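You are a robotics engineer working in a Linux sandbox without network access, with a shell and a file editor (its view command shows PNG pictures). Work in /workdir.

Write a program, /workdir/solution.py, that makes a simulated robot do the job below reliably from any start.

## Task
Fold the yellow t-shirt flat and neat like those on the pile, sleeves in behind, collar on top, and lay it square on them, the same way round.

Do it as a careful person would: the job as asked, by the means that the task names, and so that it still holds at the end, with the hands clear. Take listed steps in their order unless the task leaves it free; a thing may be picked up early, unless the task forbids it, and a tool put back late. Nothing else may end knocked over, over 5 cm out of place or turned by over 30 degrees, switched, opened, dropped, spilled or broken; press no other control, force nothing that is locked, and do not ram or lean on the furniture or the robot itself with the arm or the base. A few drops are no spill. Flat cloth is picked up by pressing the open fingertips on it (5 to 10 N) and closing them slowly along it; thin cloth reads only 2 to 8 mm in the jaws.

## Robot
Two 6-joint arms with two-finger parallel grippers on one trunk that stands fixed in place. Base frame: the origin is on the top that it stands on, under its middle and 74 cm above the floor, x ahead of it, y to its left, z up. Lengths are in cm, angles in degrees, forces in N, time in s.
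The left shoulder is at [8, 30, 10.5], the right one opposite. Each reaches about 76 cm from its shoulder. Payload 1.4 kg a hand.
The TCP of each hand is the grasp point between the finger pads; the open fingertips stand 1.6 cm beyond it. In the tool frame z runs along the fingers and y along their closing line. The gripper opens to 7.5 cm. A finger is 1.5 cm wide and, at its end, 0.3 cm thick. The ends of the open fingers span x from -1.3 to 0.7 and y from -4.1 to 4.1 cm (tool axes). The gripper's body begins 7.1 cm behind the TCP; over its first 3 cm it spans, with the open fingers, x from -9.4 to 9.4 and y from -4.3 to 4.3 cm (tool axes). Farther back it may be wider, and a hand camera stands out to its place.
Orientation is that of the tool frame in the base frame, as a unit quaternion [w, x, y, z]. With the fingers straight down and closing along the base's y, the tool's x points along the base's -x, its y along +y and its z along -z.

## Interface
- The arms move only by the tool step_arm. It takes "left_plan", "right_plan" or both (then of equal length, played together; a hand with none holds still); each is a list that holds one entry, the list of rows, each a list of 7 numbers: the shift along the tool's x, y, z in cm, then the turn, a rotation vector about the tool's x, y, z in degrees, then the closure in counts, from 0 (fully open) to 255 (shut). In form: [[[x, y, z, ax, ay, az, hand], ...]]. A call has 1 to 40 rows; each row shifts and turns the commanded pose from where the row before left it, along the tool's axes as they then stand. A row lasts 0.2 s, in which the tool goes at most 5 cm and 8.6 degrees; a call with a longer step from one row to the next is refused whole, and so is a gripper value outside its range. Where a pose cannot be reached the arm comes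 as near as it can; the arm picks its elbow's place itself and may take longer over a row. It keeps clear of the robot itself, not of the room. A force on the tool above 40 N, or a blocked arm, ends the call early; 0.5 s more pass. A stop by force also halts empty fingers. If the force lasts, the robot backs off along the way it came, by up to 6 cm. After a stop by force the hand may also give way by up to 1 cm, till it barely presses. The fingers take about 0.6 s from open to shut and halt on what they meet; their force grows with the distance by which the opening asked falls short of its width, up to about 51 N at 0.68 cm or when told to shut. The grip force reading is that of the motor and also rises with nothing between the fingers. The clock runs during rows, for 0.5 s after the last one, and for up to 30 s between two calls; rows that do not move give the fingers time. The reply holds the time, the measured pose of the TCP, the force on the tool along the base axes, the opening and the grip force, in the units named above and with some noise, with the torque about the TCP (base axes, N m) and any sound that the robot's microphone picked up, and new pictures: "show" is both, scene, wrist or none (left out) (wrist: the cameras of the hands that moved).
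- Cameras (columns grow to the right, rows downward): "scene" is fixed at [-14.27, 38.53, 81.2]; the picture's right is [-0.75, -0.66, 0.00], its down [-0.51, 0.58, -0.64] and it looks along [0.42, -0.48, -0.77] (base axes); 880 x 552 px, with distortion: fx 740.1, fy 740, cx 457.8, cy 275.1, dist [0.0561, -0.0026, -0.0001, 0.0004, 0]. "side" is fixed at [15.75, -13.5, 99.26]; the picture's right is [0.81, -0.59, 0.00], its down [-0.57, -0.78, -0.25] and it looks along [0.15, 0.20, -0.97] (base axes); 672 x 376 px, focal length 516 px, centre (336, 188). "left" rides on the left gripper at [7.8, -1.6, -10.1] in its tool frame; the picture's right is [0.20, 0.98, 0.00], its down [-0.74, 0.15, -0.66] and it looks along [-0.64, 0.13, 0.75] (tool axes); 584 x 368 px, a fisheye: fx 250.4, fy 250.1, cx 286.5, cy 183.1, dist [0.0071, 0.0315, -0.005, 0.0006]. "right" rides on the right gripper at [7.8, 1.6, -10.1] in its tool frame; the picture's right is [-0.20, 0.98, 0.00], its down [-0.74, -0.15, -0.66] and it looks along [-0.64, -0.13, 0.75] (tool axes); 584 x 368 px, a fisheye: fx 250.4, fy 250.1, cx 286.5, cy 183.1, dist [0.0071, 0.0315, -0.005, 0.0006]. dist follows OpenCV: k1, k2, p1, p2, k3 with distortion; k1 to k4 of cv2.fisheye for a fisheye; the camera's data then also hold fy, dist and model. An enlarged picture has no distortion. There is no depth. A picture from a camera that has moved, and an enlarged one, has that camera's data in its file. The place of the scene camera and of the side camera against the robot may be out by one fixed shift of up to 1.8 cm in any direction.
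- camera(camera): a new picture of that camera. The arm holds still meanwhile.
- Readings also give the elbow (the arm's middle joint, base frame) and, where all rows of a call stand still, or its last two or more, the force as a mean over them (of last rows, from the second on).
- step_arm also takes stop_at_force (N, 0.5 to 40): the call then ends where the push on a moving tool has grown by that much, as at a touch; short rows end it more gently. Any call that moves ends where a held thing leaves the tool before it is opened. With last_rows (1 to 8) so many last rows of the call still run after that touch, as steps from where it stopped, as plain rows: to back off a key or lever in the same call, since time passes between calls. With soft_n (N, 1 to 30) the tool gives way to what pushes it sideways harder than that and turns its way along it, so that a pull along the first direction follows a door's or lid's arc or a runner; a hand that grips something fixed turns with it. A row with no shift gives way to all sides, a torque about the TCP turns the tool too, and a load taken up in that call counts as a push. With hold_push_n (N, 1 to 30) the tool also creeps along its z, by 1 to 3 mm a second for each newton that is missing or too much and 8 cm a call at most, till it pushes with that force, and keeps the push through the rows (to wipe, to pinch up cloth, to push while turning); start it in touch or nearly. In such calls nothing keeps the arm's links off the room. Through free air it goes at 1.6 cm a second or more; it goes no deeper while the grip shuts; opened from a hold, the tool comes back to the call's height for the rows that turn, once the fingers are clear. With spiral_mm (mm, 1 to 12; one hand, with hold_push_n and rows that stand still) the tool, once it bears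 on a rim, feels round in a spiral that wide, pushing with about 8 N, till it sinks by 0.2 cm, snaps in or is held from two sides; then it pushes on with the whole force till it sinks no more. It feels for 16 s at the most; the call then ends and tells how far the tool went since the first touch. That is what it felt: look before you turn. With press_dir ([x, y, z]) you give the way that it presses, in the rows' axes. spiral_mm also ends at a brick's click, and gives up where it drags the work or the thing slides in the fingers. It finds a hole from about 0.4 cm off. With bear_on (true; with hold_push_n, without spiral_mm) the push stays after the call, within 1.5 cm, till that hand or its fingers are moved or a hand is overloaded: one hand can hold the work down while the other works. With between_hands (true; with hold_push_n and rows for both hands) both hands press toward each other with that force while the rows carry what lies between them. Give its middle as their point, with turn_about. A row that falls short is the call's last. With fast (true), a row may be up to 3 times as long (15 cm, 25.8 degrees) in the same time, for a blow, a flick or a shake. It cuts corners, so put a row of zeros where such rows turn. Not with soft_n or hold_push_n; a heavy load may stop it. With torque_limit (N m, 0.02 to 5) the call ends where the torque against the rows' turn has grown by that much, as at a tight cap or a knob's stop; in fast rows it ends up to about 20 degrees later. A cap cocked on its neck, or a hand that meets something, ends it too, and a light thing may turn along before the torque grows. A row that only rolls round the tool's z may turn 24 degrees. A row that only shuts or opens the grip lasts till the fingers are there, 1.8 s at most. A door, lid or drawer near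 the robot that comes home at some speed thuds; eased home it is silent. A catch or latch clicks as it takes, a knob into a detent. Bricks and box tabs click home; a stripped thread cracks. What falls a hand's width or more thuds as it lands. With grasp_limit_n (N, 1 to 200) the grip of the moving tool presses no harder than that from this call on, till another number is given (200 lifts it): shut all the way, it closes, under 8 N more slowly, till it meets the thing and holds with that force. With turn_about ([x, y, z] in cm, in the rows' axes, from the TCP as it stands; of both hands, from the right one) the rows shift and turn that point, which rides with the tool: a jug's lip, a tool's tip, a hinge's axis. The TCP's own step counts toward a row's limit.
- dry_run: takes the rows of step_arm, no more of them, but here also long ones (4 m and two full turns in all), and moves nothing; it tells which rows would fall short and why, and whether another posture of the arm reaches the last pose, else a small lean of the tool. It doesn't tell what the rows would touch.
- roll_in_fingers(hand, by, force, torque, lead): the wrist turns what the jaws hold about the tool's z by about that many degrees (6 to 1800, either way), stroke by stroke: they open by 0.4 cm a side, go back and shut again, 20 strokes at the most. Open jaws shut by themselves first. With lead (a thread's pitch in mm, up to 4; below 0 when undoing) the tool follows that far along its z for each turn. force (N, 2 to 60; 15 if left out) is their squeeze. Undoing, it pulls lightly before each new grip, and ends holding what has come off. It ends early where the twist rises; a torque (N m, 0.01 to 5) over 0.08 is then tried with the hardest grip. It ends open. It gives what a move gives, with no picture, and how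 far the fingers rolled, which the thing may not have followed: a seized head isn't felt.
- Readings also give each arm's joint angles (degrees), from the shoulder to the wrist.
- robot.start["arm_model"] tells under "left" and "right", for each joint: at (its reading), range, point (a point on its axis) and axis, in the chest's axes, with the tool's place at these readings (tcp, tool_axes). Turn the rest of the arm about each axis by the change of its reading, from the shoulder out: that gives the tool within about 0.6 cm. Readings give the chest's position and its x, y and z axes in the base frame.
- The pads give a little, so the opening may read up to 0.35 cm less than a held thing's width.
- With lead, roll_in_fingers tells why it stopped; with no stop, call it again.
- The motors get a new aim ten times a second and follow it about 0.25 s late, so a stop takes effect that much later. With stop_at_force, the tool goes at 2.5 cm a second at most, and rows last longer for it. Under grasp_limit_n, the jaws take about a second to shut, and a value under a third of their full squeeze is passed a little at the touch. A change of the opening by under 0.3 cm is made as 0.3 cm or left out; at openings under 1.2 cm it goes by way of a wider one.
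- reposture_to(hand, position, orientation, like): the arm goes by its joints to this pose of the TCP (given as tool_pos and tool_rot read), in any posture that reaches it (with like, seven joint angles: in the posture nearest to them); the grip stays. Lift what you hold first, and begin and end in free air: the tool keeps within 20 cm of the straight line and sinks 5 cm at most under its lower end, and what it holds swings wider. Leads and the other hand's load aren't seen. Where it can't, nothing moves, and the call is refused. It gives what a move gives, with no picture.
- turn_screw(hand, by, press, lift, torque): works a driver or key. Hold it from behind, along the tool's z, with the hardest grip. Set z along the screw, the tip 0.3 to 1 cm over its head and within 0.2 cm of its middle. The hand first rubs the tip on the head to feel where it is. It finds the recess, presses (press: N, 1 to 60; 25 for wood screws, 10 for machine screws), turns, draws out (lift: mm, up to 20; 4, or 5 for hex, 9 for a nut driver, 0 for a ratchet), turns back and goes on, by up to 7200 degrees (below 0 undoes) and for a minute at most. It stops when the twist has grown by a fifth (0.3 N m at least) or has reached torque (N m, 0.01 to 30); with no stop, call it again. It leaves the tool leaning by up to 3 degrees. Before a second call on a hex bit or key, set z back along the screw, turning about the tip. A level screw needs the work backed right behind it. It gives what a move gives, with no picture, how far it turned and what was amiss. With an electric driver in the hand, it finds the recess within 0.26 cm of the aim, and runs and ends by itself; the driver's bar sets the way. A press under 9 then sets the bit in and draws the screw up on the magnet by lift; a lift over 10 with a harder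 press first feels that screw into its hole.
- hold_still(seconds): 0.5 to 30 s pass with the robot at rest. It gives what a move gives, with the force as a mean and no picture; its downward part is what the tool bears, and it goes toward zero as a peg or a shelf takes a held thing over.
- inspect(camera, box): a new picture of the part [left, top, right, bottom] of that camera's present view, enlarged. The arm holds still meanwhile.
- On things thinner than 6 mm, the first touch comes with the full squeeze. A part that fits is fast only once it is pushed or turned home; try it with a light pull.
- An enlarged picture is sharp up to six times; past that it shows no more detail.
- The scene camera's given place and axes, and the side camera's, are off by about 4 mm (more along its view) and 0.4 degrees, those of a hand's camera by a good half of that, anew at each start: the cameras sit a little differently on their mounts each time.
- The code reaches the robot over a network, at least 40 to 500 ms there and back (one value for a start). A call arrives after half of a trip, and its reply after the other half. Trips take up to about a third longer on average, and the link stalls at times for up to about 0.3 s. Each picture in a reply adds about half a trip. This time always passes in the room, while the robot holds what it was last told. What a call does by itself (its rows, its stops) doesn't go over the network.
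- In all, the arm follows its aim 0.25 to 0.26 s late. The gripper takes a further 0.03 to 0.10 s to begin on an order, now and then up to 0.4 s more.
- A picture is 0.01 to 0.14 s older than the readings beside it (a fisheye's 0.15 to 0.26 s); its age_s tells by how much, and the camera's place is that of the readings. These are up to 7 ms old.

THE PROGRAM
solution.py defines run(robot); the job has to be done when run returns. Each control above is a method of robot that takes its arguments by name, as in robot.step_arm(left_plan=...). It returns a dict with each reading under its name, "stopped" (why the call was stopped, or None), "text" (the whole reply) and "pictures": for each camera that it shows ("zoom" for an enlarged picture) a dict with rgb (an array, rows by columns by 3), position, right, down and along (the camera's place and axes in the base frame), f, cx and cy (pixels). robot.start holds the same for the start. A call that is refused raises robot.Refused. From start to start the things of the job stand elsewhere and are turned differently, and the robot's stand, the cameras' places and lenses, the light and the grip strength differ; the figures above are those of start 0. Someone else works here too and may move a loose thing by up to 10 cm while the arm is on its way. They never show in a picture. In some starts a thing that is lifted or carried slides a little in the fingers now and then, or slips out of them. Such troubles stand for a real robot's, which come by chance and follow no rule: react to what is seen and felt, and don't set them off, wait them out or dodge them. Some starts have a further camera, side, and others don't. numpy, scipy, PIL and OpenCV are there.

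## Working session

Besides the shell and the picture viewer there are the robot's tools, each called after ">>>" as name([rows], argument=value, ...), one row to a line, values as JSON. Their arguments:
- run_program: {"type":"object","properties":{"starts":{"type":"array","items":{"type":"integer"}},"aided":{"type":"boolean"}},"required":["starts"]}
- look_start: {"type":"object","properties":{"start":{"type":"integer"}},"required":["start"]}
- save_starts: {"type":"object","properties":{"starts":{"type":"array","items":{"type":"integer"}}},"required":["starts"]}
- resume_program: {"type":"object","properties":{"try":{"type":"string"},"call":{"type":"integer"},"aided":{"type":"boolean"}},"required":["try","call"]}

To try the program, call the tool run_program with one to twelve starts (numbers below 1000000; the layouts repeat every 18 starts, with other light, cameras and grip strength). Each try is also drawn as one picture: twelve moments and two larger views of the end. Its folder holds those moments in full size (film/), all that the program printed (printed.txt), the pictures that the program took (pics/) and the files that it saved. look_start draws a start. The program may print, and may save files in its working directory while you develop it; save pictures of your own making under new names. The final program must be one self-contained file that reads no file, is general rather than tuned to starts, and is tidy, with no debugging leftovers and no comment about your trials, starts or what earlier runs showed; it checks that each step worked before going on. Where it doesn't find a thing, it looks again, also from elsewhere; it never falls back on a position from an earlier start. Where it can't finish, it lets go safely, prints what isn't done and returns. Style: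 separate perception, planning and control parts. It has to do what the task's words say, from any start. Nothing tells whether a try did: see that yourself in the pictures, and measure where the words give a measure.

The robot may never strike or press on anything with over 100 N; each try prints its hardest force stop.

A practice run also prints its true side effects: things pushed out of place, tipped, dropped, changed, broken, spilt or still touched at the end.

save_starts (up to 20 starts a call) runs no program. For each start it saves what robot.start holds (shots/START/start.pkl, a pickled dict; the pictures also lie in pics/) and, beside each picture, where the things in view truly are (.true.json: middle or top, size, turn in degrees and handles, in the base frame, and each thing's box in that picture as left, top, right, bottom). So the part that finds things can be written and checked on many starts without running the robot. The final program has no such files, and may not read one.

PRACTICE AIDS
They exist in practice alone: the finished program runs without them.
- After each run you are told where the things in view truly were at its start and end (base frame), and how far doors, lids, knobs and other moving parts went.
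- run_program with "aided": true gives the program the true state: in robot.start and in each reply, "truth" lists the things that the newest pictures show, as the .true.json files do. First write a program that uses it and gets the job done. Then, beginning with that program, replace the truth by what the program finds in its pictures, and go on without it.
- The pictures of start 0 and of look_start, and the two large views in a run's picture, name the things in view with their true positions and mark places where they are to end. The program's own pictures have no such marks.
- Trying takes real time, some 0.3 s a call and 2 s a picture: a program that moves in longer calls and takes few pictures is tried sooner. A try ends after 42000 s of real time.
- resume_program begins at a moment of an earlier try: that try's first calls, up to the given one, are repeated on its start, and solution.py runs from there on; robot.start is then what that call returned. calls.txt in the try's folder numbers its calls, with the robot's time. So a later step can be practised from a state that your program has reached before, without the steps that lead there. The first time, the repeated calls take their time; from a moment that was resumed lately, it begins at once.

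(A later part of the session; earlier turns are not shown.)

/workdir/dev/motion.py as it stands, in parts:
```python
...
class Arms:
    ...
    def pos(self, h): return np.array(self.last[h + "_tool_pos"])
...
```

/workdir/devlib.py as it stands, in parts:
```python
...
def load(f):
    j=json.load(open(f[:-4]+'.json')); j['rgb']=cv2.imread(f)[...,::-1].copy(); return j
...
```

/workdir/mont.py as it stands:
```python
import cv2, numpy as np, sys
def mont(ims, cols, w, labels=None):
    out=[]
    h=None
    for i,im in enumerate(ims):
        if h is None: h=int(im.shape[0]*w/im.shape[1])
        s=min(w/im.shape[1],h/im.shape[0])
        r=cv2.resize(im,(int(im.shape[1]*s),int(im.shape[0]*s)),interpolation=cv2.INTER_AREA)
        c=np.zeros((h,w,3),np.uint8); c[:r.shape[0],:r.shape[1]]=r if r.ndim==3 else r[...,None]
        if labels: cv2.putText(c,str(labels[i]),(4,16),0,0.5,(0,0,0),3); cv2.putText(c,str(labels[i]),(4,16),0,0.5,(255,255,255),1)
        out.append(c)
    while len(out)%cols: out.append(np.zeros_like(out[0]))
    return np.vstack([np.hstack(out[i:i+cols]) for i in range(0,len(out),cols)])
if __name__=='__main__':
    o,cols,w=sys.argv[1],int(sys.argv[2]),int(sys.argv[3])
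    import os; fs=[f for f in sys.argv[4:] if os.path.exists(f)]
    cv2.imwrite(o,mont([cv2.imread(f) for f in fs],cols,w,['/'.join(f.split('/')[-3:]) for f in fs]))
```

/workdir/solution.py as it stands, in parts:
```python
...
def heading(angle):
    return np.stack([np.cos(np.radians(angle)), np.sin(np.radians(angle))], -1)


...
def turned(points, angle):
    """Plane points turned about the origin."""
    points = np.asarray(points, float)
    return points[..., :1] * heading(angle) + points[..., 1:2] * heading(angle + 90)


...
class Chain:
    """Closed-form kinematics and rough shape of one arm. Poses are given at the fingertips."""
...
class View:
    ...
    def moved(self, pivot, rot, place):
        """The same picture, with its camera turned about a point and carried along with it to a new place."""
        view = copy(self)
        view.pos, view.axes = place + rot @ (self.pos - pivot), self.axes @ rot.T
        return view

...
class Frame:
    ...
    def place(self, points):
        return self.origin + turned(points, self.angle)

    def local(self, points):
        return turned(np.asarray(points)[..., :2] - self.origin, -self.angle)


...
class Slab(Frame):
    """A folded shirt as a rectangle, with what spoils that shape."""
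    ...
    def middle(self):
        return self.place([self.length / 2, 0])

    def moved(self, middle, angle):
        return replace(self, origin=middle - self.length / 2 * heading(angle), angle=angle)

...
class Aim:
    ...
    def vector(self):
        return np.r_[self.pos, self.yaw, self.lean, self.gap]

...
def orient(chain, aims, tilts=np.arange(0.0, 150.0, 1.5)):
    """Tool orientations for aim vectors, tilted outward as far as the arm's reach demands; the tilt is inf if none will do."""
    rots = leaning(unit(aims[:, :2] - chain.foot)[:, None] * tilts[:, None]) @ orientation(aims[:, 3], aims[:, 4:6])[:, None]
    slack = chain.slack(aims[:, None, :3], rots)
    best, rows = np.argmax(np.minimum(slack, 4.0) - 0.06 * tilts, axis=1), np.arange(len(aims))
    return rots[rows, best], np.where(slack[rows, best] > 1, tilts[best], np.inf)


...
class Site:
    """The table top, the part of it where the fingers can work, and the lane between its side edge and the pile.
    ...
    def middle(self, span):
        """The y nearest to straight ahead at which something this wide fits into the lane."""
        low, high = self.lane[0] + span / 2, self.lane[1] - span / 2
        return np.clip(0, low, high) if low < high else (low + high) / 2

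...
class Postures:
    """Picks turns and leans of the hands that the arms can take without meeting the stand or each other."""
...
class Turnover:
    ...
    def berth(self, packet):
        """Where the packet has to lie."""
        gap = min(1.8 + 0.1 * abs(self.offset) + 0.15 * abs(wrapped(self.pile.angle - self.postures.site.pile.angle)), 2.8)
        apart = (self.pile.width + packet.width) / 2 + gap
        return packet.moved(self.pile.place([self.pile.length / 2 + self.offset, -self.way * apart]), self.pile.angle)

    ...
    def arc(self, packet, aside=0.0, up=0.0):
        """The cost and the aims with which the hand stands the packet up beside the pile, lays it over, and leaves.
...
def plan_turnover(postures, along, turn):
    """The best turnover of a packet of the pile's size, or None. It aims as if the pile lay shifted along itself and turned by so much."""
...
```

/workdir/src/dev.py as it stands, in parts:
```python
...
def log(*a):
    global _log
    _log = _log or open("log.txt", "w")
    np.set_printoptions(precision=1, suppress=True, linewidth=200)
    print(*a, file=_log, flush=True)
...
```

```bash
cd /workdir && cat tmp/fin.py tmp/fin2.py tmp/see.sh; for d in runs/066_*; do echo "== $d"; grep -h -E "NOTE (edges|turnover|slide|z0|shallow)|TROUBLE| laid " $d/log.txt | grep -v "^== " | cut -c1-170; done
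```

```text
exec(open('tmp/laid.py').read())
last={}
for n,p,pile,tr in laid_items((f'runs/{sys.argv[1]}_*',)):
    last[n.split('s')[0]]=label(upright(p.rgb[...,::-1].copy(),pile,k=10),n)
sheet(list(last.values()),6)
exec(open('tmp/laid.py').read())
sheet([label(upright(p.rgb[...,::-1].copy(),pile),n) for n,p,pile,tr in laid_items([f'runs/{a}' for a in sys.argv[1:]])],8)
cd /workdir; date; d=$(ls -d runs/0[6-9][0-9]_* | tail -1); echo $d; grep -E "slab|edges|slide|leant|stop[p]|reach" $d/log.txt | cut -c1-200; grep "ON PILE" $d/log.txt | tail -1 | cut -c1-300
if ls $d/h*.jpg >/dev/null 2>&1; then python mont.py tmp/a.jpg 4 480 $d/h*.jpg $d/s0*.jpg; else python - <<PY
exec(open('tmp/laid.py').read())
ims=[label(upright(p.rgb[...,::-1].copy(),pile),n) for n,p,pile,_ in laid_items(sorted(glob.glob('runs/0[6-9][0-9]_*'))[-${1:-1}:])]
sheet(ims,min(len(ims),8))
PY
fi
== runs/066_start279
TROUBLE a hand holds only one layer
NOTE turnover (-1, 45, 0, np.float64(-18.0))
NOTE z0 0.3378914487179599
NOTE slide 1.082103286601105
   slab [ 18.7 -54.1] 191.0 laid [-0.  -0.3] 4 P51 23.9x19.9 tp-2.6 sk1.1 ov0.4 f0.94 c0.2
NOTE edges [-0.9 -1.4  0.6  0.6] creases 7.8125 flaw 1.12
   slab [ 18.6 -54.4] 190.6 laid [ 0.1 -0.1] 4 P54 24.0x19.6 tp-1.9 sk0.4 ov0.3 f0.95 c0.2
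NOTE edges [-0.9 -1.   1.   0.6] creases 0.0 flaw 0.47
== runs/066_start297
NOTE turnover (-1, 45, 0, np.float64(-18.0))
NOTE z0 0.3490444491077825
NOTE slide 1.3092409097975994
   slab [ 19.1 -55.4] 194.5 laid [-2.8  1.2] 9 P13 19.8x20.8 tp5.4 sk-4.5 ov1.5 f0.88 c-1.4
NOTE edges [-1.1  0.2 -2.2  2.9] creases 15.25 flaw 2.18
== runs/066_start315
NOTE turnover (-1, 45, 0, np.float64(-19.5))
NOTE z0 0.3763222114834435
NOTE slide 0.9800319919746713
   slab [ 18.4 -56.1] 190.7 laid [-0.5  1.5] 5 P57 23.4x19.5 tp0.4 sk1.0 ov0.7 f0.96 c0.4
NOTE edges [-1.1  0.7 -0.1  3.3] creases 0.5 flaw 1.31
   slab [ 18.5 -56.2] 190.8 laid [-0.4  1.7] 5 P57 23.5x19.5 tp0.5 sk1.1 ov0.4 f0.96 c0.2
NOTE edges [-1.1  0.9  0.1  3.2] creases 0.0 flaw 1.29
== runs/066_start333
NOTE turnover (-1, 45, 0, np.float64(-19.5))
NOTE z0 0.37740660025103906
NOTE shallow 0.7
NOTE slide 0.3884852933755859
   slab [ 18.6 -53.3] 195.7 laid [-0.7  0.5] 8 P36 23.8x21.0 tp-1.3 sk2.1 ov0.8 f0.92 c1.0
NOTE edges [-1.2 -1.6 -0.   2.3] creases 32.4375 flaw 4.63
== runs/066_start367
TROUBLE a pose was out of reach
TROUBLE a hand holds no cloth
TROUBLE a pose was out of reach
TROUBLE a pose was out of reach
NOTE turnover (1, 45, 0, np.float64(16.5))
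NOTE z0 0.22975019645020317
NOTE slide 1.797989747995016
   slab [ 4.3 57.2] 347.9 laid [0.1 1.4] 9 P53 22.4x19.9 tp-2.4 sk-0.9 ov0.7 f0.94 c1.0
NOTE edges [-0.8 -0.3  0.6  3. ] creases 0.0 flaw 1.5
   slab [ 4.1 57.3] 347.7 laid [-0.1  1.5] 9 P53 22.4x20.0 tp-2.7 sk-1.0 ov0.6 f0.94 c0.8
NOTE edges [-0.9 -0.4  0.5  2.9] creases 0.0 flaw 1.44
== runs/066_start368
TROUBLE a hand holds no cloth
TROUBLE a hand holds only one layer
NOTE turnover (1, 45, 40, np.float64(0.0))
NOTE z0 0.350304971665419
NOTE slide 0.9301450772362841
   slab [20.4 47.5] 18.9 laid [ 0.2 -3.4] -3 P47 23.7x19.2 tp3.7 sk0.3 ov0.5 f0.93 c-0.6
NOTE edges [-0.2 -4.5  1.2 -3. ] creases 7.0625 flaw 1.8
== runs/066_start385
NOTE turnover (1, 45, 0, np.float64(16.5))
NOTE z0 0.2227607620858037
NOTE slide 2.229956762016703
   slab [ 5.  57.2] 344.0 laid [0.2 0.6] 4 P46 21.3x21.1 tp-0.9 sk0.4 ov0.4 f0.94 c-0.6
NOTE edges [ 0.4 -1.3 -0.3  2.4] creases 4.0 flaw 0.97
   slab [ 5.1 57.7] 342.4 laid [0.2 0.7] 3 P44 21.3x21.0 tp-1.8 sk-0.4 ov0.6 f0.95 c-0.2
NOTE edges [ 0.6 -1.1 -0.3  2.2] creases 0.0 flaw 0.88
== runs/066_start386
TROUBLE a hand holds only one layer
NOTE turnover (1, 45, 20, np.float64(0.0))
NOTE z0 -0.073933525700357
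NOTE slide 0.4146189378004014
   slab [19.2 46.9] 20.2 laid [-0.8 -2.5] -2 P49 24.4x18.6 tp1.9 sk-0.0 ov1.1 f0.94 c0.2
NOTE edges [-1.5 -3.3  0.3 -1.5] creases 5.0 flaw 1.33
   slab [19.7 46.7] 21.7 laid [-0.6 -2.5] -0 P55 24.2x18.4 tp2.3 sk0.5 ov1.2 f0.96 c0.6
NOTE edges [-1.4 -3.2  0.3 -1.6] creases 0.0 flaw 1.26
== runs/066_start387
NOTE turnover (-1, 45, 0, np.float64(-18.0))
NOTE z0 0.3613704620016896
NOTE slide 0.20965381205875888
   slab [ 19.4 -52.5] 195.9 laid [-1.4  0.1] 9 P48 23.2x19.9 tp-1.0 sk-0.7 ov0.3 f0.95 c-1.2
NOTE edges [-1.9 -1.2  0.   1.9] creases 20.125 flaw 2.88
   slab [ 19.7 -53.1] 195.1 laid [-1.2  0.6] 8 P50 23.9x19.2 tp-0.9 sk0.1 ov0.3 f0.95 c-0.8
NOTE edges [-2.2 -0.6  0.1  2. ] creases 8.9375 flaw 1.28
   slab [ 19.5 -53.2] 194.9 laid [-1.   0.6] 8 P51 23.7x19.1 tp-1.1 sk0.1 ov0.3 f0.96 c-1.0
NOTE edges [-2.  -0.6  0.2  2. ] creases 4.375 flaw 1.04
== runs/066_start423
NOTE turnover (-1, 45, 0, np.float64(-18.0))
NOTE z0 0.3601469612058639
NOTE slide 0.8893610236639177
   slab [ 19.5 -55.3] 191.6 laid [-1.6  1.1] 6 P36 23.1x19.7 tp-0.9 sk-4.0 ov1.0 f0.91 c-0.2
NOTE edges [-1.3 -0.4 -0.   2.8] creases 13.0625 flaw 1.87
   slab [ 19.4 -55.3] 193.1 laid [-1.   1.6] 7 P51 24.2x20.3 tp-0.0 sk1.2 ov0.6 f0.93 c0.6
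NOTE edges [-1.3 -0.4  0.1  4.1] creases 1.75 flaw 1.63
== runs/066_start457
TROUBLE a hand holds only one layer
NOTE turnover (1, 45, 0, np.float64(16.5))
NOTE z0 0.2221249550765541
NOTE slide 0.0
   slab [ 3.9 55.8] 346.5 laid [-0.5  1.7] 8 P44 21.7x19.7 tp-0.3 sk-0.3 ov0.3 f0.95 c-0.6
NOTE edges [-0.7  0.2 -0.1  3.4] creases 19.5625 flaw 2.79
== runs/066_start459
NOTE turnover (-1, 45, 10, np.float64(-18.0))
NOTE z0 0.40899490823434875
TROUBLE a pose was out of reach
NOTE turnover (-1, 45, 10, np.float64(-18.0))
NOTE z0 0.37937516308889957
NOTE slide 0.0
   slab [ 17.6 -53.7] 190.3 laid [0.5 0. ] 7 P51 24.2x21.0 tp-2.7 sk2.4 ov0.9 f0.94 c0.6
NOTE edges [-0.6 -2.5  1.1  1.7] creases 11.125 flaw 1.59
   slab [ 17.2 -53.5] 192.4 laid [0.9 0.3] 9 P51 24.4x20.8 tp-4.2 sk1.7 ov0.7 f0.93 c3.0
NOTE edges [-0.3 -2.6  2.1  1.6] creases 10.5625 flaw 1.51
   slab [ 15.7 -54.1] 196.2 laid [1.8 1.4] 13 P45 23.5x20.9 tp-7.8 sk-0.8 ov1.2 f0.91 c4.4
NOTE edges [ 1.2 -2.6  3.6  2.6] creases 25.5 flaw 3.64
```

```bash
cd /workdir && python tmp/fin.py 066
```

```text
(no output)
```

View /workdir/tmp/a.jpg

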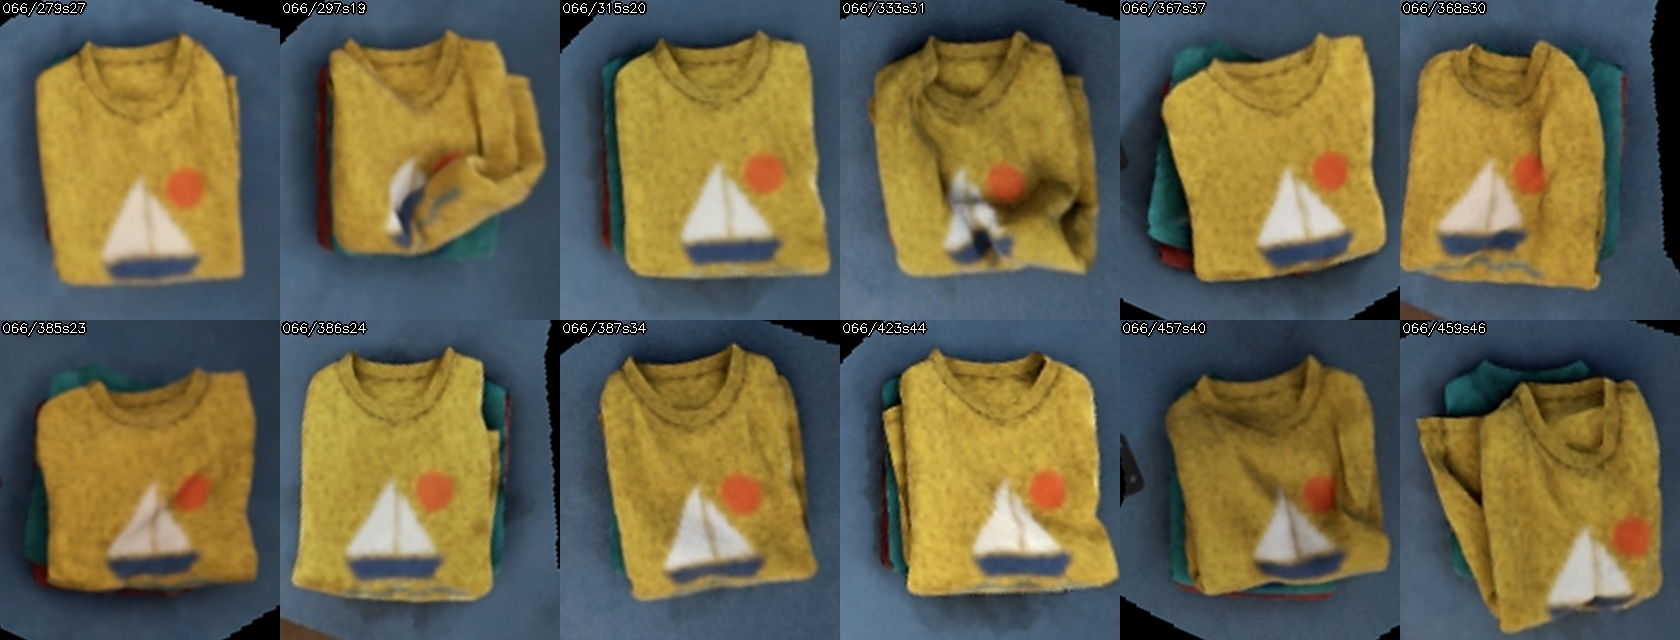

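```bash
cd /workdir && cat > tmp/tab.py <<'E'
import glob,re,sys,numpy as np
rows=[]
for d in sorted(sum([glob.glob(f'/workdir/runs/{n}_*') for n in sys.argv[1:]],[])):
    try: L=open(d+'/log.txt').read().split('\n')
    except: continue
    st=int(d.split('start')[-1]); k=0; fresh=False; to=None; w=None
    for i,l in enumerate(L):
        if l.startswith('NOTE turnover'): to=re.sub(r'np.float64|[()]','',l[14:])
        if l.startswith('NOTE packet'): v=eval(l[12:]); way=v[-1]; pk=v
        if l.startswith('NOTE berth'): berth=l[11:]
        if '== h' in l and 'shut' in l: w=l.split()[-1]
        if l.startswith('NOTE slide'): fresh=True; sl=float(l.split()[-1]); k+=1
        m=re.search(r'slab .* laid \[ *(\S+) +(\S+) *\] (\S+) P\d+ (\S+) tp(\S+) sk(\S+)',l)
        if m and fresh:
            fresh=False; x,y,a=map(float,m.groups()[:3])
            e=[q for q in L[i:i+6] if q.startswith('NOTE edges')][0]
            b=re.findall(r'-?\d+\.?\d*',berth)
            rows.append((st%18,d[-12:],k,way,to,f'x{x:5.1f} y{way*y:5.1f} a{way*a:4.0f} sl{sl*way:4.1f} w{w} berth {b[0]} {b[1]} {way*float(b[2]):.0f}',m.group(4),'tp',m.group(5),'sk',way*float(m.group(6)),e[e.index('creases'):]))
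for r in sorted(rows): print(*r)
E
python tmp/tab.py 058 059 060 066
```

```text
0 058_start414 1 1 1, 45, 0, 0.0 x -1.6 y  0.7 a  -4 sl 0.0 w0.83 berth -0.2 -0.6 1 23.3x21.3 tp 1.0 sk 0.7 creases 13.875 flaw 1.98
0 059_start432 1 1 1, 45, 0, 0.0 x -0.8 y -0.3 a  -1 sl 0.1 w0.87 berth 0.3 -0.3 -0 22.7x20.1 tp -0.4 sk 1.8 creases 6.25 flaw 0.89
1 058_start415 1 1 1, 40, 30, 0.0 x -0.2 y  0.2 a   2 sl 0.0 w0.84 berth 0.3 -1. -1 22.6x20.9 tp -0.2 sk -0.3 creases 16.3125 flaw 2.33
1 059_start433 1 1 1, 40, 30, 0.0 x -0.6 y  0.1 a   2 sl 0.0 w0.88 berth 0. -0.9 -1 22.0x20.1 tp 2.8 sk 0.6 creases 3.8125 flaw 0.62
2 058_start416 1 1 1, 45, -10, 4.5 x -0.6 y -0.1 a   1 sl 0.4 w0.88 berth 0.8 0. -1 22.6x19.5 tp -3.7 sk 0.5 creases 16.25 flaw 2.32
2 059_start434 1 1 1, 45, 0, 7.5 x -0.7 y  0.7 a  -2 sl 0.4 w0.79 berth 0. -0.2 0 23.3x20.1 tp 1.0 sk 0.3 creases 4.4375 flaw 0.7
3 058_start417 1 1 1, 45, 30, -1.5 x  0.1 y -1.5 a   3 sl 0.3 w0.81 berth -0.3 -0.5 1 23.1x19.9 tp 0.2 sk 0.7 creases 2.5 flaw 0.93
3 059_start435 1 1 1, 45, 30, -3.0 x -0.6 y -1.0 a   5 sl 0.7 w0.88 berth -0.1 -0.7 -1 23.3x19.2 tp -0.8 sk -0.7 creases 2.75 flaw 1.0
4 059_start436 1 1 1, 45, 0, 3.0 x  0.1 y  0.4 a   2 sl 0.0 w0.88 berth 0.5 0. 0 21.7x19.8 tp -2.0 sk -0.1 creases 5.6875 flaw 0.81
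4 060_start454 1 1 1, 45, 0, 3.0 x -0.5 y  0.2 a  -3 sl 0.0 w0.87 berth -0. 0.3 0 22.9x18.5 tp 1.5 sk 1.0 creases 2.125 flaw 0.56
5 059_start437 1 1 1, 45, -10, 7.5 x -0.1 y -0.0 a   1 sl 0.0 w0.88 berth -0.2 -0.2 1 23.9x21.4 tp -1.0 sk 0.7 creases 2.1875 flaw 0.99
5 060_start455 1 1 1, 45, -10, 7.5 x  0.1 y -1.0 a   2 sl 0.9 w0.9 berth -0.7 -0.9 1 23.2x19.7 tp 0.6 sk 1.0 creases 0.75 flaw 0.71
6 059_start438 1 1 1, 45, 20, 0.0 x -0.1 y -1.8 a  -2 sl 0.8 w0.9 berth 0.3 -0.5 -0 22.6x19.9 tp -0.7 sk 0.3 creases 3.875 flaw 1.0
6 060_start456 1 1 1, 45, 20, 0.0 x -0.7 y -1.1 a   1 sl 1.9 w0.81 berth 0.2 -0.7 0 22.5x20.0 tp 0.4 sk 0.1 creases 19.25 flaw 2.75
7 058_start421 1 1 1, 45, 0, 16.5 x -1.3 y -1.0 a   3 sl 0.9 w0.84 berth 0.7 -0.4 -0 22.8x20.2 tp -1.2 sk -3.1 creases 7.125 flaw 1.24
7 059_start439 1 1 1, 45, 0, 16.5 x -0.7 y -0.4 a   1 sl 0.0 w0.86 berth 0.7 -0.3 -0 23.8x20.5 tp -2.4 sk -0.9 creases 13.1875 flaw 1.88
7 066_start367 1 1 1, 45, 0, 16.5 x  0.1 y  1.4 a   9 sl 1.8 w0.72 berth 0.3 -0.4 1 22.4x19.9 tp -2.4 sk -0.9 creases 0.0 flaw 1.5
7 066_start385 1 1 1, 45, 0, 16.5 x  0.2 y  0.6 a   4 sl 2.2 w0.85 berth 0.5 -0.3 -0 21.3x21.1 tp -0.9 sk 0.4 creases 4.0 flaw 0.97
7 066_start457 1 1 1, 45, 0, 16.5 x -0.5 y  1.7 a   8 sl 0.0 w0.86 berth 0.7 -0.3 -1 21.7x19.7 tp -0.3 sk -0.3 creases 19.5625 flaw 2.79
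8 058_start422 1 1 1, 45, 30, 0.0 x -0.5 y -0.9 a  -0 sl 0.4 w0.88 berth -0.4 -0.5 -1 24.1x20.4 tp -1.8 sk -0.1 creases 9.8125 flaw 1.4
8 059_start440 1 1 1, 45, 30, 0.0 x -0.2 y -0.5 a   4 sl 0.0 w0.81 berth -0.2 -0.6 2 22.5x20.5 tp -1.9 sk 0.5 creases 5.125 flaw 0.96
8 059_start440 2 1 1, 45, 30, 0.0 x  0.4 y -0.4 a   5 sl 0.0 w0.78 berth -0. -0.7 0 23.0x20.7 tp -0.8 sk 0.2 creases 8.4375 flaw 1.21
8 060_start458 1 1 1, 45, 20, 0.0 x -0.5 y -1.6 a  -2 sl 0.1 w0.94 berth -0.2 -0.5 -0 24.4x19.5 tp -1.4 sk 0.5 creases 1.0625 flaw 0.86
8 066_start368 1 1 1, 45, 40, 0.0 x  0.2 y -3.4 a  -3 sl 0.9 w0.92 berth -0.5 -0.6 -1 23.7x19.2 tp 3.7 sk 0.3 creases 7.0625 flaw 1.8
8 066_start386 1 1 1, 45, 20, 0.0 x -0.8 y -2.5 a  -2 sl 0.4 w0.88 berth -0.5 -0.4 -1 24.4x18.6 tp 1.9 sk -0.0 creases 5.0 flaw 1.33
9 058_start405 1 1 -1, 45, 10, -18.0 x -0.5 y -0.7 a   0 sl 0.0 w0.85 berth -0.1 -0.2 2 23.0x21.0 tp 0.3 sk 0.7 creases 19.0 flaw 2.71
9 059_start441 1 1 -1, 45, 10, -18.0 x -1.6 y -0.1 a  -5 sl 0.7 w0.78 berth -0.1 0.1 2 21.1x19.5 tp 1.5 sk 2.4 creases 19.5625 flaw 2.79
9 059_start441 2 1 -1, 45, 10, -18.0 x -0.3 y -0.8 a  -2 sl 1.9 w0.78 berth -0.6 -0. 2 23.2x21.0 tp -0.4 sk -1.4 creases 34.0 flaw 4.86
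9 060_start459 1 1 -1, 45, 0, -19.5 x -1.4 y -1.6 a  -1 sl 1.7 w0.81 berth -0.2 -0.2 2 22.4x19.8 tp -1.0 sk 4.6 creases 10.75 flaw 1.86
9 060_start459 2 1 -1, 45, 10, -19.5 x -1.2 y -1.4 a  -2 sl 0.0 w0.78 berth -0.3 0.1 2 20.2x18.8 tp 1.0 sk 7.1 creases 19.5625 flaw 2.83
9 060_start459 3 1 -1, 45, 10, -21.0 x -0.3 y -1.1 a  -4 sl 0.0 w0.74 berth -0.3 0.2 0 22.3x20.9 tp -2.4 sk 6.2 creases 21.6875 flaw 3.1
9 060_start459 4 1 -1, 45, 10, -16.5 x -2.6 y -4.1 a -10 sl 0.3 w0.81 berth -0.4 0.3 -1 21.3x21.0 tp -1.8 sk 5.2 creases 7.9375 flaw 2.26
9 060_start459 5 1 -1, 45, 10, -19.5 x  0.3 y  0.6 a   6 sl 0.0 w0.89 berth 0.2 0. 2 22.8x18.8 tp -0.0 sk 4.0 creases 18.5 flaw 2.64
9 060_start459 6 1 -1, 45, 10, -18.0 x -0.7 y -1.4 a  -2 sl 0.0 w0.93 berth -0.1 0.1 3 22.2x18.3 tp -1.2 sk 5.8 creases 18.625 flaw 2.66
9 066_start279 1 1 -1, 45, 0, -18.0 x -0.0 y -0.3 a   4 sl 1.1 w0.94 berth -1.1 -0.1 1 23.9x19.9 tp -2.6 sk 1.1 creases 7.8125 flaw 1.12
9 066_start297 1 1 -1, 45, 0, -18.0 x -2.8 y  1.2 a   9 sl 1.3 w0.75 berth -0.6 0. 1 19.8x20.8 tp 5.4 sk -4.5 creases 15.25 flaw 2.18
9 066_start315 1 1 -1, 45, 0, -19.5 x -0.5 y  1.5 a   5 sl 1.0 w0.8 berth -0.4 -0.1 1 23.4x19.5 tp 0.4 sk 1.0 creases 0.5 flaw 1.31
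9 066_start333 1 1 -1, 45, 0, -19.5 x -0.7 y  0.5 a   8 sl 0.4 w0.76 berth -0.4 -0.1 2 23.8x21.0 tp -1.3 sk 2.1 creases 32.4375 flaw 4.63
9 066_start387 1 1 -1, 45, 0, -18.0 x -1.4 y  0.1 a   9 sl 0.2 w0.87 berth -0.1 0.2 0 23.2x19.9 tp -1.0 sk -0.7 creases 20.125 flaw 2.88
9 066_start423 1 1 -1, 45, 0, -18.0 x -1.6 y  1.1 a   6 sl 0.9 w0.9 berth -0.3 -0.2 3 23.1x19.7 tp -0.9 sk -4.0 creases 13.0625 flaw 1.87
9 066_start459 1 1 -1, 45, 10, -18.0 x  0.5 y  0.0 a   7 sl 0.0 w0.96 berth -1. 0. 2 24.2x21.0 tp -2.7 sk 2.4 creases 11.125 flaw 1.59
10 058_start406 1 1 1, 45, 10, 0.0 x  0.4 y  0.0 a   8 sl 0.0 w0.73 berth -0.1 -0.2 1 22.8x20.5 tp -0.5 sk 1.6 creases 4.75 flaw 0.95
10 058_start406 2 1 1, 45, 10, 0.0 x -0.1 y  0.2 a   3 sl 0.0 w0.88 berth 0.3 -0.2 3 23.3x20.7 tp -0.5 sk 0.2 creases 17.0625 flaw 2.44
10 060_start460 1 1 1, 45, 10, 0.0 x  0.8 y  1.1 a   8 sl 0.0 w0.99 berth -0.1 -0.5 2 22.7x19.3 tp 1.3 sk 0.5 creases 8.375 flaw 1.38
10 060_start460 2 1 1, 45, 10, 0.0 x  0.3 y -0.3 a   2 sl 0.0 w0.88 berth -0. -0.4 2 23.3x19.5 tp 0.5 sk 1.3 creases 0.375 flaw 0.5
11 058_start425 1 1 1, 35, 20, 0.0 x  0.6 y -0.7 a   3 sl 0.0 w0.88 berth 0.3 -0.8 -0 23.3x19.8 tp 1.6 sk 1.1 creases 11.0625 flaw 1.58
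11 060_start461 1 1 1, 35, 20, 0.0 x  0.3 y  1.0 a  -1 sl 0.0 w0.92 berth 0.3 -0.7 -0 23.7x18.5 tp 0.1 sk -0.1 creases 5.5 flaw 0.79
12 060_start462 1 1 1, 45, 0, 1.5 x  0.2 y -0.9 a   2 sl 0.2 w0.93 berth 0.7 0.1 0 24.3x19.0 tp 1.0 sk -0.0 creases 4.5625 flaw 0.65
13 058_start427 1 1 1, 30, 30, 0.0 x  0.3 y  1.0 a  -0 sl 0.0 w0.91 berth 0. -0.9 -2 24.6x18.9 tp 0.9 sk -0.2 creases 1.6875 flaw 0.69
13 060_start463 1 1 1, 30, 30, 0.0 x -0.2 y  1.3 a   2 sl 0.0 w1.04 berth -0.2 -0.6 -4 23.8x19.3 tp -2.4 sk 0.3 creases 3.5 flaw 0.87
14 060_start464 1 1 1, 45, 10, 0.0 x  0.4 y -0.5 a   5 sl 0.9 w0.8 berth 0.4 -0.6 -0 24.5x19.1 tp -0.3 sk 0.2 creases 7.6875 flaw 1.1
15 060_start465 1 1 1, 45, 10, 0.0 x  0.6 y -0.5 a  -1 sl 0.1 w0.9 berth 0.8 -0.7 0 22.6x19.5 tp -1.6 sk 0.7 creases 5.625 flaw 0.8
16 058_start412 1 1 1, 45, 20, 0.0 x -0.6 y  0.5 a  -2 sl 0.0 w0.81 berth 0.7 -0.5 -1 22.9x20.1 tp -1.8 sk 1.0 creases 5.0625 flaw 0.72
16 059_start430 1 1 1, 45, 20, 0.0 x -0.6 y  0.6 a  -1 sl 0.0 w0.8 berth 0.5 -0.6 -1 22.8x20.0 tp -2.1 sk 0.7 creases 10.5 flaw 1.5
17 058_start413 1 1 1, 45, 30, 0.0 x  0.0 y  2.1 a   0 sl 0.0 w0.88 berth -0. -0.9 -0 21.4x19.8 tp -2.6 sk -1.4 creases 9.625 flaw 1.38
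17 059_start431 1 1 1, 45, 30, 0.0 x -0.4 y  1.5 a   4 sl 0.0 w0.85 berth -0. -0.9 -0 22.6x20.0 tp -0.1 sk 1.3 creases 22.8125 flaw 3.26
17 059_start431 2 1 1, 45, 20, 0.0 x -0.0 y -0.9 a   1 sl 0.0 w0.96 berth -0.9 0. -1 24.4x20.4 tp -0.6 sk 1.8 creases 5.1875 flaw 0.78
```

```bash
cd /workdir && for d in 066_start368 066_start386 060_start458 059_start440 058_start422; do echo "=== $d"; awk '/NOTE packet/{f=1} f{print} /NOTE edges/{if(f) exit}' runs/$d/log.txt | grep -v -E "picture|truth|^t=" | cut -c1-170 | tail -17; grep -E "^== s.*pile" runs/$d/log.txt | tail -3 | cut -c1-80; grep flanks runs/$d/log.txt | tail -1; done
```

```text
=== 066_start368
    left aim [40.  24.7  1.7  3.5 28.  49.9  7.5] err [ 0.3 -0.4  1.2] w 7.49 F [0.0, -0.7, 3.3]
    left aim [40.  24.7  1.1  3.5 28.  49.9  7.5] err [ 0.4 -0.3  1.8] w 7.49 F [-1.4, -1.3, 5.7]
NOTE z0 0.350304971665419
    left aim [39.7 30.4  2.   3.5 28.  49.9  0. ] err [-0.1  0.3  0.3] w 0.92 F [-2.0, 3.3, 0.4]
== h 0 shut tip [39.5 30.7  2.3] 0.92
    left aim [ 32.3  50.5  10.4  34.5  49.8 -11.5   0. ] err [-0.3  0.4 -0.4] w 0.79 F [-0.2, -3.2, -1.5]
== h 0 stands tip [32.  50.9 10. ] 0.79
    left aim [ 30.2  56.    6.3  45.1  61.4 -28.    0. ] err [ 0.2 -0.3  0.2] w 0.79 F [2.0, -4.4, 0.6]
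== h 0 down tip [30.3 55.7  6.4] 0.79
NOTE slide 0.9301450772362841
    left aim [19.5 62.5 13.  30.6 45.8 -4.3  3. ] err [ 0.5  0.1 -0.6] w 3.0 F [0.6, -0.1, -0.8]
STEP check_pile 347.4
    left aim [ 25.2  57.5  33.5 134.1  45.   15.    0. ] err [ 0.1  0.1 -0.3] w 0.0 F [1.0, -0.5, 0.9]
   slab [20.4 47.5] 18.9 laid [ 0.2 -3.4] -3 P47 23.7x19.2 tp3.7 sk0.3 ov0.5 f0.93 c-0.6
== s30 laid [ 0.2 -3.4] -3 P47 []
   ON PILE [[4.9, -8.7], [8.3, 3.0], [10.1, -6.6], [10.2, 2.0], [2.0, -0.8]] {'centre': [32.5, 49.2, 5.7], 'corners': [[20.1, 50.7, 5.3], [24.9, 37.5, 4.6], [44.3, 43.6, 
NOTE edges [-0.2 -4.5  1.2 -3. ] creases 7.0625 flaw 1.8
== s25 pile 58 0.86 [2.2 4.7] -0.6 []
== s26 pile [1.9 2.7] 0.2 []
== s27 pile [1.9 2.5] 0.4 []
NOTE flanks {'left': np.float64(75.8), 'right': inf} 27.5 79.0
=== 066_start386
    left aim [40.5 24.9  1.7 12.5  5.4 48.1  7.5] err [ 0.1 -0.1  1. ] w 7.5 F [-0.6, -1.0, 0.7]
    left aim [40.5 24.9  1.1 12.5  5.4 48.1  7.5] err [ 0.2 -0.2  1.3] w 7.49 F [0.2, -3.3, 5.0]
NOTE z0 -0.073933525700357
    left aim [39.2 30.3  2.  12.5  5.4 48.1  0. ] err [-0.3  0.4  0.2] w 0.88 F [-2.1, 1.3, -0.5]
== h 0 shut tip [38.9 30.7  2.2] 0.88
    left aim [ 31.8  50.   10.4  28.3  32.2 -23.1   0. ] err [-0.5  0.6 -0.6] w 0.82 F [-0.4, -2.5, -1.7]
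== h 0 stands tip [31.3 50.6  9.8] 0.82
    left aim [ 29.4  55.9   6.1  29.3  34.4 -27.4   0. ] err [-0.  -0.8  0.3] w 0.8 F [-0.4, -3.4, -0.4]
== h 0 down tip [29.4 55.   6.4] 0.8
NOTE slide 0.4146189378004014
    left aim [22.8 63.4 13.  23.7 22.2 -1.4  3. ] err [ 0.4  0.3 -0.9] w 3.02 F [-0.5, 0.4, -2.1]
STEP check_pile 246.6
    left aim [ 25.5  57.4  33.6 133.6  45.   15.    0. ] err [-0.4  0.4 -0.3] w 0.0 F [0.7, 2.0, 2.5]
   slab [19.2 46.9] 20.2 laid [-0.8 -2.5] -2 P49 24.4x18.6 tp1.9 sk-0.0 ov1.1 f0.94 c0.2
== s23 laid [-0.8 -2.5] -2 P49 []
   ON PILE [[2.8, -7.9], [10.2, 4.9], [8.7, -8.5], [10.2, 1.8], [0.7, -1.7]] {'centre': [31.7, 49.0, 5.5], 'corners': [[17.4, 52.0, 6.4], [24.3, 37.3, 4.5], [43.6, 42.9, 
NOTE edges [-1.5 -3.3  0.3 -1.5] creases 5.0 flaw 1.33
== s18 pile 59 0.88 [2.5 4.4] -0.4 []
== s19 pile [1.9 2.5] 0.2 []
== s20 pile [2.  2.3] 1.0 []
NOTE flanks {'left': np.float64(75.55), 'right': inf} 27.5 78.5
=== 060_start458
    left aim [39.4 26.1  2.3 12.6  5.3 48.1  7.5] err [ 0.4 -0.4  0.7] w 7.49 F [0.2, -0.1, 1.6]
    left aim [39.4 26.1  1.7 12.6  5.3 48.1  7.5] err [ 0.4 -0.4  0.8] w 7.49 F [-0.3, -1.2, 2.3]
    left aim [39.4 26.1  1.1 12.6  5.3 48.1  7.5] err [ 0.5 -0.4  1.3] w 7.49 F [-0.2, -3.0, 4.1]
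NOTE z0 -0.12555482354121467
    left aim [38.1 31.4  2.  12.6  5.3 48.1  0. ] err [-0.1  0.2  0.1] w 0.94 F [-2.8, 2.0, 0.1]
== h 0 shut tip [38.1 31.7  2.1] 0.94
    left aim [ 31.1  50.2  10.4  27.4  31.9 -23.6   0. ] err [-0.2  0.7 -0.8] w 0.9 F [-1.4, -2.7, -1.5]
== h 0 stands tip [30.9 50.9  9.6] 0.9
    left aim [ 29.3  55.    6.1  29.4  36.1 -32.2   0. ] err [ 0.5 -0.2  0.1] w 0.9 F [-0.5, -4.6, 0.5]
== h 0 down tip [29.8 54.8  6.2] 0.9
NOTE slide 0.08954348077643959
    left aim [23.  62.3 13.  23.7 24.  -6.1  3. ] err [ 0.9  0.2 -1.1] w 3.01 F [0.9, -0.7, -1.4]
STEP check_pile 277.6
    left aim [ 24.9  57.4  33.5 134.3  45.   15.    0. ] err [ 0.2  0.2 -0.6] w 0.0 F [1.3, 1.8, 2.0]
   slab [18.6 47.9] 19.4 laid [-0.5 -1.6] -2 P54 24.4x19.5 tp-1.4 sk0.5 ov0.7 f0.92 c-1.2
== s24 laid [-0.5 -1.6] -2 P54 []
NOTE edges [-1.2 -2.1  0.6 -0.5] creases 1.0625 flaw 0.86
== s02 pile []
== s20 pile 56 0.84 []
== s21 pile []
NOTE flanks {'left': np.float64(75.55), 'right': inf} 29.25 78.75
=== 059_start440
NOTE realigned left [-0.1 -0.3 -0. ]
STEP carry 429.6
    left aim [ 39.6  29.6   8.  111.3   3.6  -9.3   0. ] err [ 0.   0.3 -0.4] w 0.0 F [3.5, 2.2, -0.1]
== s38 close []
STEP check_packet 432.3
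    left aim [ 31.2  42.3  14.  -10.    0.    0.    4.5] err [ 0.6 -0.6 -0.3] w 4.49 F [2.2, 0.1, 2.1]
    right aim [ 31.2 -42.3  14.   10.    0.    0.    4.5] err [ 0.2 -0.   0.7] w 4.55 F [-0.7, -0.1, 0.2]
    left aim [ 28.3  53.5  35.4 -46.3  15.   45.    0. ] err [ 0.  -0.1  0.4] w 0.0 F [-1.3, -0.1, -0.7]
    left aim [ 31.2  42.3  14.  -10.    0.    0.    4.5] err [ 0.2  1.  -0. ] w 4.47 F [-3.3, -0.8, -2.7]
    right aim [ 31.2 -42.3  14.   10.    0.    0.    4.5] err [ 0.2 -0.   0.7] w 4.55 F [-0.5, 0.8, 0.6]
   slab [20.5 46.7] 22.1 packet 22.8x21.0 tp0.6 sk2.8 ov2.8 f0.85 c-1.0
== s39 packet []
STEP check_pile 438.6
    left aim [ 25.4  57.4  33.5 133.7  45.   15.    0. ] err [-0.2  0.1 -0.8] w 0.0 F [-0.3, 0.9, -0.4]
   slab [20.4 48.1] 25.5 laid [-0.2 -0.5] 4 P50 22.5x20.5 tp-1.9 sk0.5 ov0.5 f0.96 c-0.4
== s40 laid [-0.2 -0.5] 4 P50 []
NOTE edges [-0.3 -2.4 -0.   0.5] creases 5.125 flaw 0.96
== s59 pile []
== s89 pile 57 0.86 []
== s90 pile []
=== 058_start422
    right aim [ 31.2 -42.3  14.   10.    0.    0.    4.5] err [-0.2  0.1  0.2] w 4.51 F [-0.3, -1.0, 1.1]
NOTE realigned left [ 0.2 -0.1  0.1]
STEP carry 231.8
    left aim [ 38.6  30.7   8.  111.6   3.7  -9.3   0. ] err [ 0.1  0.4 -0.3] w 0.0 F [3.7, 0.2, 0.2]
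== s20 close []
   ON PILE [[3.1, -7.2], [4.7, 1.6], [9.6, -8.6], [10.2, 2.9], [1.1, -2.1]] {'centre': [31.4, 49.7, 5.4], 'corners': [[17.0, 48.2, 5.1], [25.5, 37.6, 4.5], [43.0, 44.8, 5
STEP check_packet 234.5
    left aim [ 31.2  42.3  14.  -10.    0.    0.    4.5] err [ 0.4 -0.1 -0.4] w 4.49 F [3.3, 0.5, 2.4]
    right aim [ 31.2 -42.3  14.   10.    0.    0.    4.5] err [-0.2  0.1  0.2] w 4.51 F [-0.3, -0.7, 1.6]
   slab [20.7 46.9] 25.6 packet 21.4x18.7 tp-5.2 sk-15.3 ov4.6 f0.84 c1.0
== s21 packet []
STEP check_pile 237.4
    left aim [ 24.9  57.4  33.5 134.4  45.   15.    0. ] err [-0.1  0.3 -0.3] w 0.0 F [-1.2, 2.0, 2.7]
   slab [18.6 48.1] 21.3 laid [-0.5 -0.9] -0 P53 24.1x20.4 tp-1.8 sk-0.1 ov0.3 f0.91 c-1.0
== s22 laid [-0.5 -0.9] -0 P53 []
   ON PILE [[3.1, -7.2], [4.7, 1.6], [9.6, -8.6], [10.2, 2.9], [1.1, -2.1]] {'centre': [31.4, 49.7, 5.4], 'corners': [[17.0, 48.2, 5.1], [25.5, 37.6, 4.5], [43.0, 44.8, 5
NOTE edges [-1.4 -2.   0.2  0.1] creases 9.8125 flaw 1.4
== s02 pile [1.5 2.7] 0.4 []
== s16 pile 58 0.85 [1.9 4.5] -0.7 []
== s17 pile [1.4 2.7] 0.6 []
```

```bash
cd /workdir && cat > tmp/p1.py <<'E'
import sys,pickle,re,numpy as np
sys.path.insert(0,'/workdir')
import solution as m
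np.set_printoptions(precision=1,suppress=True,linewidth=200)
for st,(c,yaw),edges in ((9,((7.5,-55.1),-85),(46,-80,40)),(7,((14,50.5),65),(46,-40,75))):
    s=pickle.load(open(f'/workdir/shots/{st}/start.pkl','rb'))
    ch={h:m.Chain(h,s['arm_model'][h],np.array(s['chest position'])) for h in m.HANDS}
    a=yaw-90; pile=m.Slab(np.array(c)-11.45*m.heading(a),a)
    pile=pile.moved(pile.place([11.45+1.2,0.8]),a+1)
    P=m.Postures(ch,m.Site(edges,pile))
    for turn in (0,-4):
        t=m.plan_turnover(P,0,turn); b=t.berth(pile); cost,rise,lay,leave=t.arc(b)
        print(st,turn,t.roll,t.slant,t.skew,t.offset,round(cost,1),'foot',pile.local(ch[t.hand].foot)-[11.45,0],'berth',pile.local(b.middle())-[11.45,0])
        for q in rise+lay:
            R=m.orient(ch[t.hand],q.vector()[None])[0][0]
            print('   ',pile.local(q.pos)-[11.45,0],round(q.pos[2],1),'z',np.r_[m.turned(R[:2,2],-pile.angle),R[2,2]]*10,'closing',np.r_[m.turned(R[:2,1],-pile.angle),R[2,1]]*10)
E
python tmp/p1.py; grep -h -E "^== s.*pile \[" runs/066_start{279,315,423,367,385}/log.txt | cut -c1-60; grep -h "^site" runs/066_start{279,367}/log.txt
```

```text
9 0 -1 45 0 -18.0 6.4 foot [ -2.3 -25.9] berth [-18.  -21.7]
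    [-18.2 -22.6] 6.0 z [-0.   9.2 -3.9] closing [-0.  -3.9 -9.2]
    [-18.2 -17. ] 11.0 z [ -0.    0.9 -10. ] closing [  0.  -10.   -0.9]
    [-14.2 -15.5] 12.8 z [ 1.3  1.2 -9.8] closing [-0.  -9.9 -1.2]
    [ -6.2 -13.8] 12.8 z [ 1.4  2.7 -9.5] closing [-0.1 -9.6 -2.7]
    [  2.8 -13.3] 12.6 z [ 1.7  1.7 -9.7] closing [ 0.  -9.8 -1.7]
    [  0.9 -12.5] 12.3 z [-0.   1.7 -9.8] closing [ 0.  -9.8 -1.7]
    [ 0.9 -8.5] 11.8 z [ -0.   0. -10.] closing [ -0. -10.   0.]
    [ 0.1 -3.5] 10.4 z [ 0.  -1.7 -9.8] closing [ 0.  -9.8  1.7]
    [-0.2  2. ] 7.8 z [ 0.  -2.6 -9.7] closing [ 0.  -9.7  2.6]
    [-0.3  5. ] 6.1 z [ 0.  -2.6 -9.7] closing [-0.  -9.7  2.6]
9 -4 -1 45 10 -16.5 6.4 foot [ -2.3 -25.9] berth [-18.  -20.5]
    [-18.  -21.3] 6.0 z [ 2.3  7.6 -6.1] closing [-0.4 -6.1 -7.9]
    [-17.6 -15.8] 11.0 z [ 1.8  0.7 -9.8] closing [-0.7 -9.9 -0.9]
    [-15.  -14.5] 12.8 z [ 1.7  1.3 -9.8] closing [-0.8 -9.9 -1.4]
    [ -6.9 -13.3] 12.8 z [ 1.8  2.1 -9.6] closing [-0.7 -9.7 -2.3]
    [  2.1 -13.5] 12.6 z [ 3.8  2.1 -9. ] closing [-0.6 -9.7 -2.5]
    [  0.2 -12.5] 12.3 z [ 1.9  1.6 -9.7] closing [-0.7 -9.8 -1.7]
    [ 0.5 -8.6] 11.8 z [ 1.7 -0.1 -9.8] closing [ -0.7 -10.   -0. ]
    [ 0.1 -3.5] 10.4 z [ 1.6 -1.8 -9.7] closing [-0.7 -9.8  1.7]
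    [0.2 2. ] 7.8 z [ 1.6 -2.7 -9.5] closing [-0.7 -9.6  2.6]
    [0.4 5. ] 6.1 z [ 1.6 -2.7 -9.5] closing [-0.7 -9.6  2.6]
7 0 1 45 0 16.5 6.0 foot [ -0.2 -22.8] berth [ 16.5 -21.7]
    [ 16.3 -22.5] 6.0 z [-0.  6. -8.] closing [0. 8. 6.]
    [ 16.2 -17. ] 9.2 z [ 0.  -1.7 -9.8] closing [-0.   9.8 -1.7]
    [  8.3 -15. ] 9.6 z [-1.2 -1.5 -9.8] closing [ 0.   9.9 -1.6]
    [  5.8 -12. ] 11.0 z [-1.7  0.9 -9.8] closing [ 0.  10.   0.9]
    [ 3.8 -8.5] 12.3 z [-1.7  0.9 -9.8] closing [ 0.  10.   0.9]
    [ 1.8 -4.5] 12.7 z [-1.7  0.  -9.8] closing [-0. 10.  0.]
    [-3.2 -4.5] 12.7 z [-2.6  0.  -9.7] closing [-0. 10. -0.]
    [-2.2 -2.5] 10.0 z [-2.6 -1.7 -9.5] closing [-0.   9.8 -1.7]
    [-1.2  1. ] 8.0 z [-2.6 -2.5 -9.3] closing [ 0.   9.7 -2.6]
    [-0.2  2.1] 7.8 z [-0.  -2.9 -9.6] closing [-0.   9.6 -2.9]
    [-0.2  5. ] 6.1 z [-0.  -3.2 -9.5] closing [-0.   9.5 -3.2]
7 -4 1 45 0 19.5 6.0 foot [ -0.2 -22.8] berth [ 17.9 -23. ]
    [ 17.6 -23.8] 6.0 z [ 0.4  5.3 -8.5] closing [0.6 8.5 5.3]
    [ 18.  -18.3] 9.2 z [  0.   0. -10.] closing [ 0.7 10.   0. ]
    [  7.2 -15.5] 9.6 z [-1.4 -0.8 -9.9] closing [ 0.7  9.9 -0.9]
    [  4.9 -12.4] 11.0 z [-1.3  1.  -9.9] closing [0.7 9.9 1. ]
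    [ 3.1 -8.7] 12.3 z [-1.7  1.  -9.8] closing [0.7 9.9 0.9]
    [ 1.4 -4.6] 12.7 z [-1.7  0.1 -9.8] closing [ 0.7 10.  -0. ]
    [-3.6 -4.3] 12.7 z [-2.6  0.2 -9.7] closing [ 0.7 10.  -0. ]
    [-2.4 -2.3] 10.0 z [-2.7 -1.5 -9.5] closing [ 0.7  9.8 -1.7]
    [-1.2  1.1] 8.0 z [-2.8 -2.3 -9.3] closing [ 0.7  9.6 -2.6]
    [-0.1  2.1] 7.8 z [-0.2 -2.9 -9.6] closing [ 0.7  9.5 -2.9]
    [0.1 5.1] 6.1 z [-0.2 -3.2 -9.5] closing [ 0.7  9.5 -3.2]
== s02 pile [0.7 0.5] 1.8 []
== s23 pile [0.7 0.5] 1.9 []
== s02 pile [1.2 0.6] 1.6 []
== s16 pile [1.3 0.6] 1.2 []
== s02 pile [1.  0.5] 2.1 []
== s40 pile [1.1 0.5] 0.9 []
== s02 pile [-0.6  1.2] 4.2 []
== s32 pile [-0.5  1.2] 4.2 []
== s02 pile [-0.5  1.1] 3.7 []
== s17 pile [-0.5  1.1] 4.5 []
site 55.25 (np.float64(-32.0), np.float64(32.0)) Slab(origin=array([ 18.2, -54.3]), angle=np.float64(186.78158756698653), length=22.9, width=18.9, taper=0.0, skew=0.0, overhang=0.0, fill=1.0, collar=0.0)
site 44.75 (np.float64(-32.0), np.float64(32.0)) Slab(origin=array([ 3.3, 55.9]), angle=np.float64(339.2252427237257), length=22.9, width=18.9, taper=0.0, skew=0.0, overhang=0.0, fill=1.0, collar=0.0)
```

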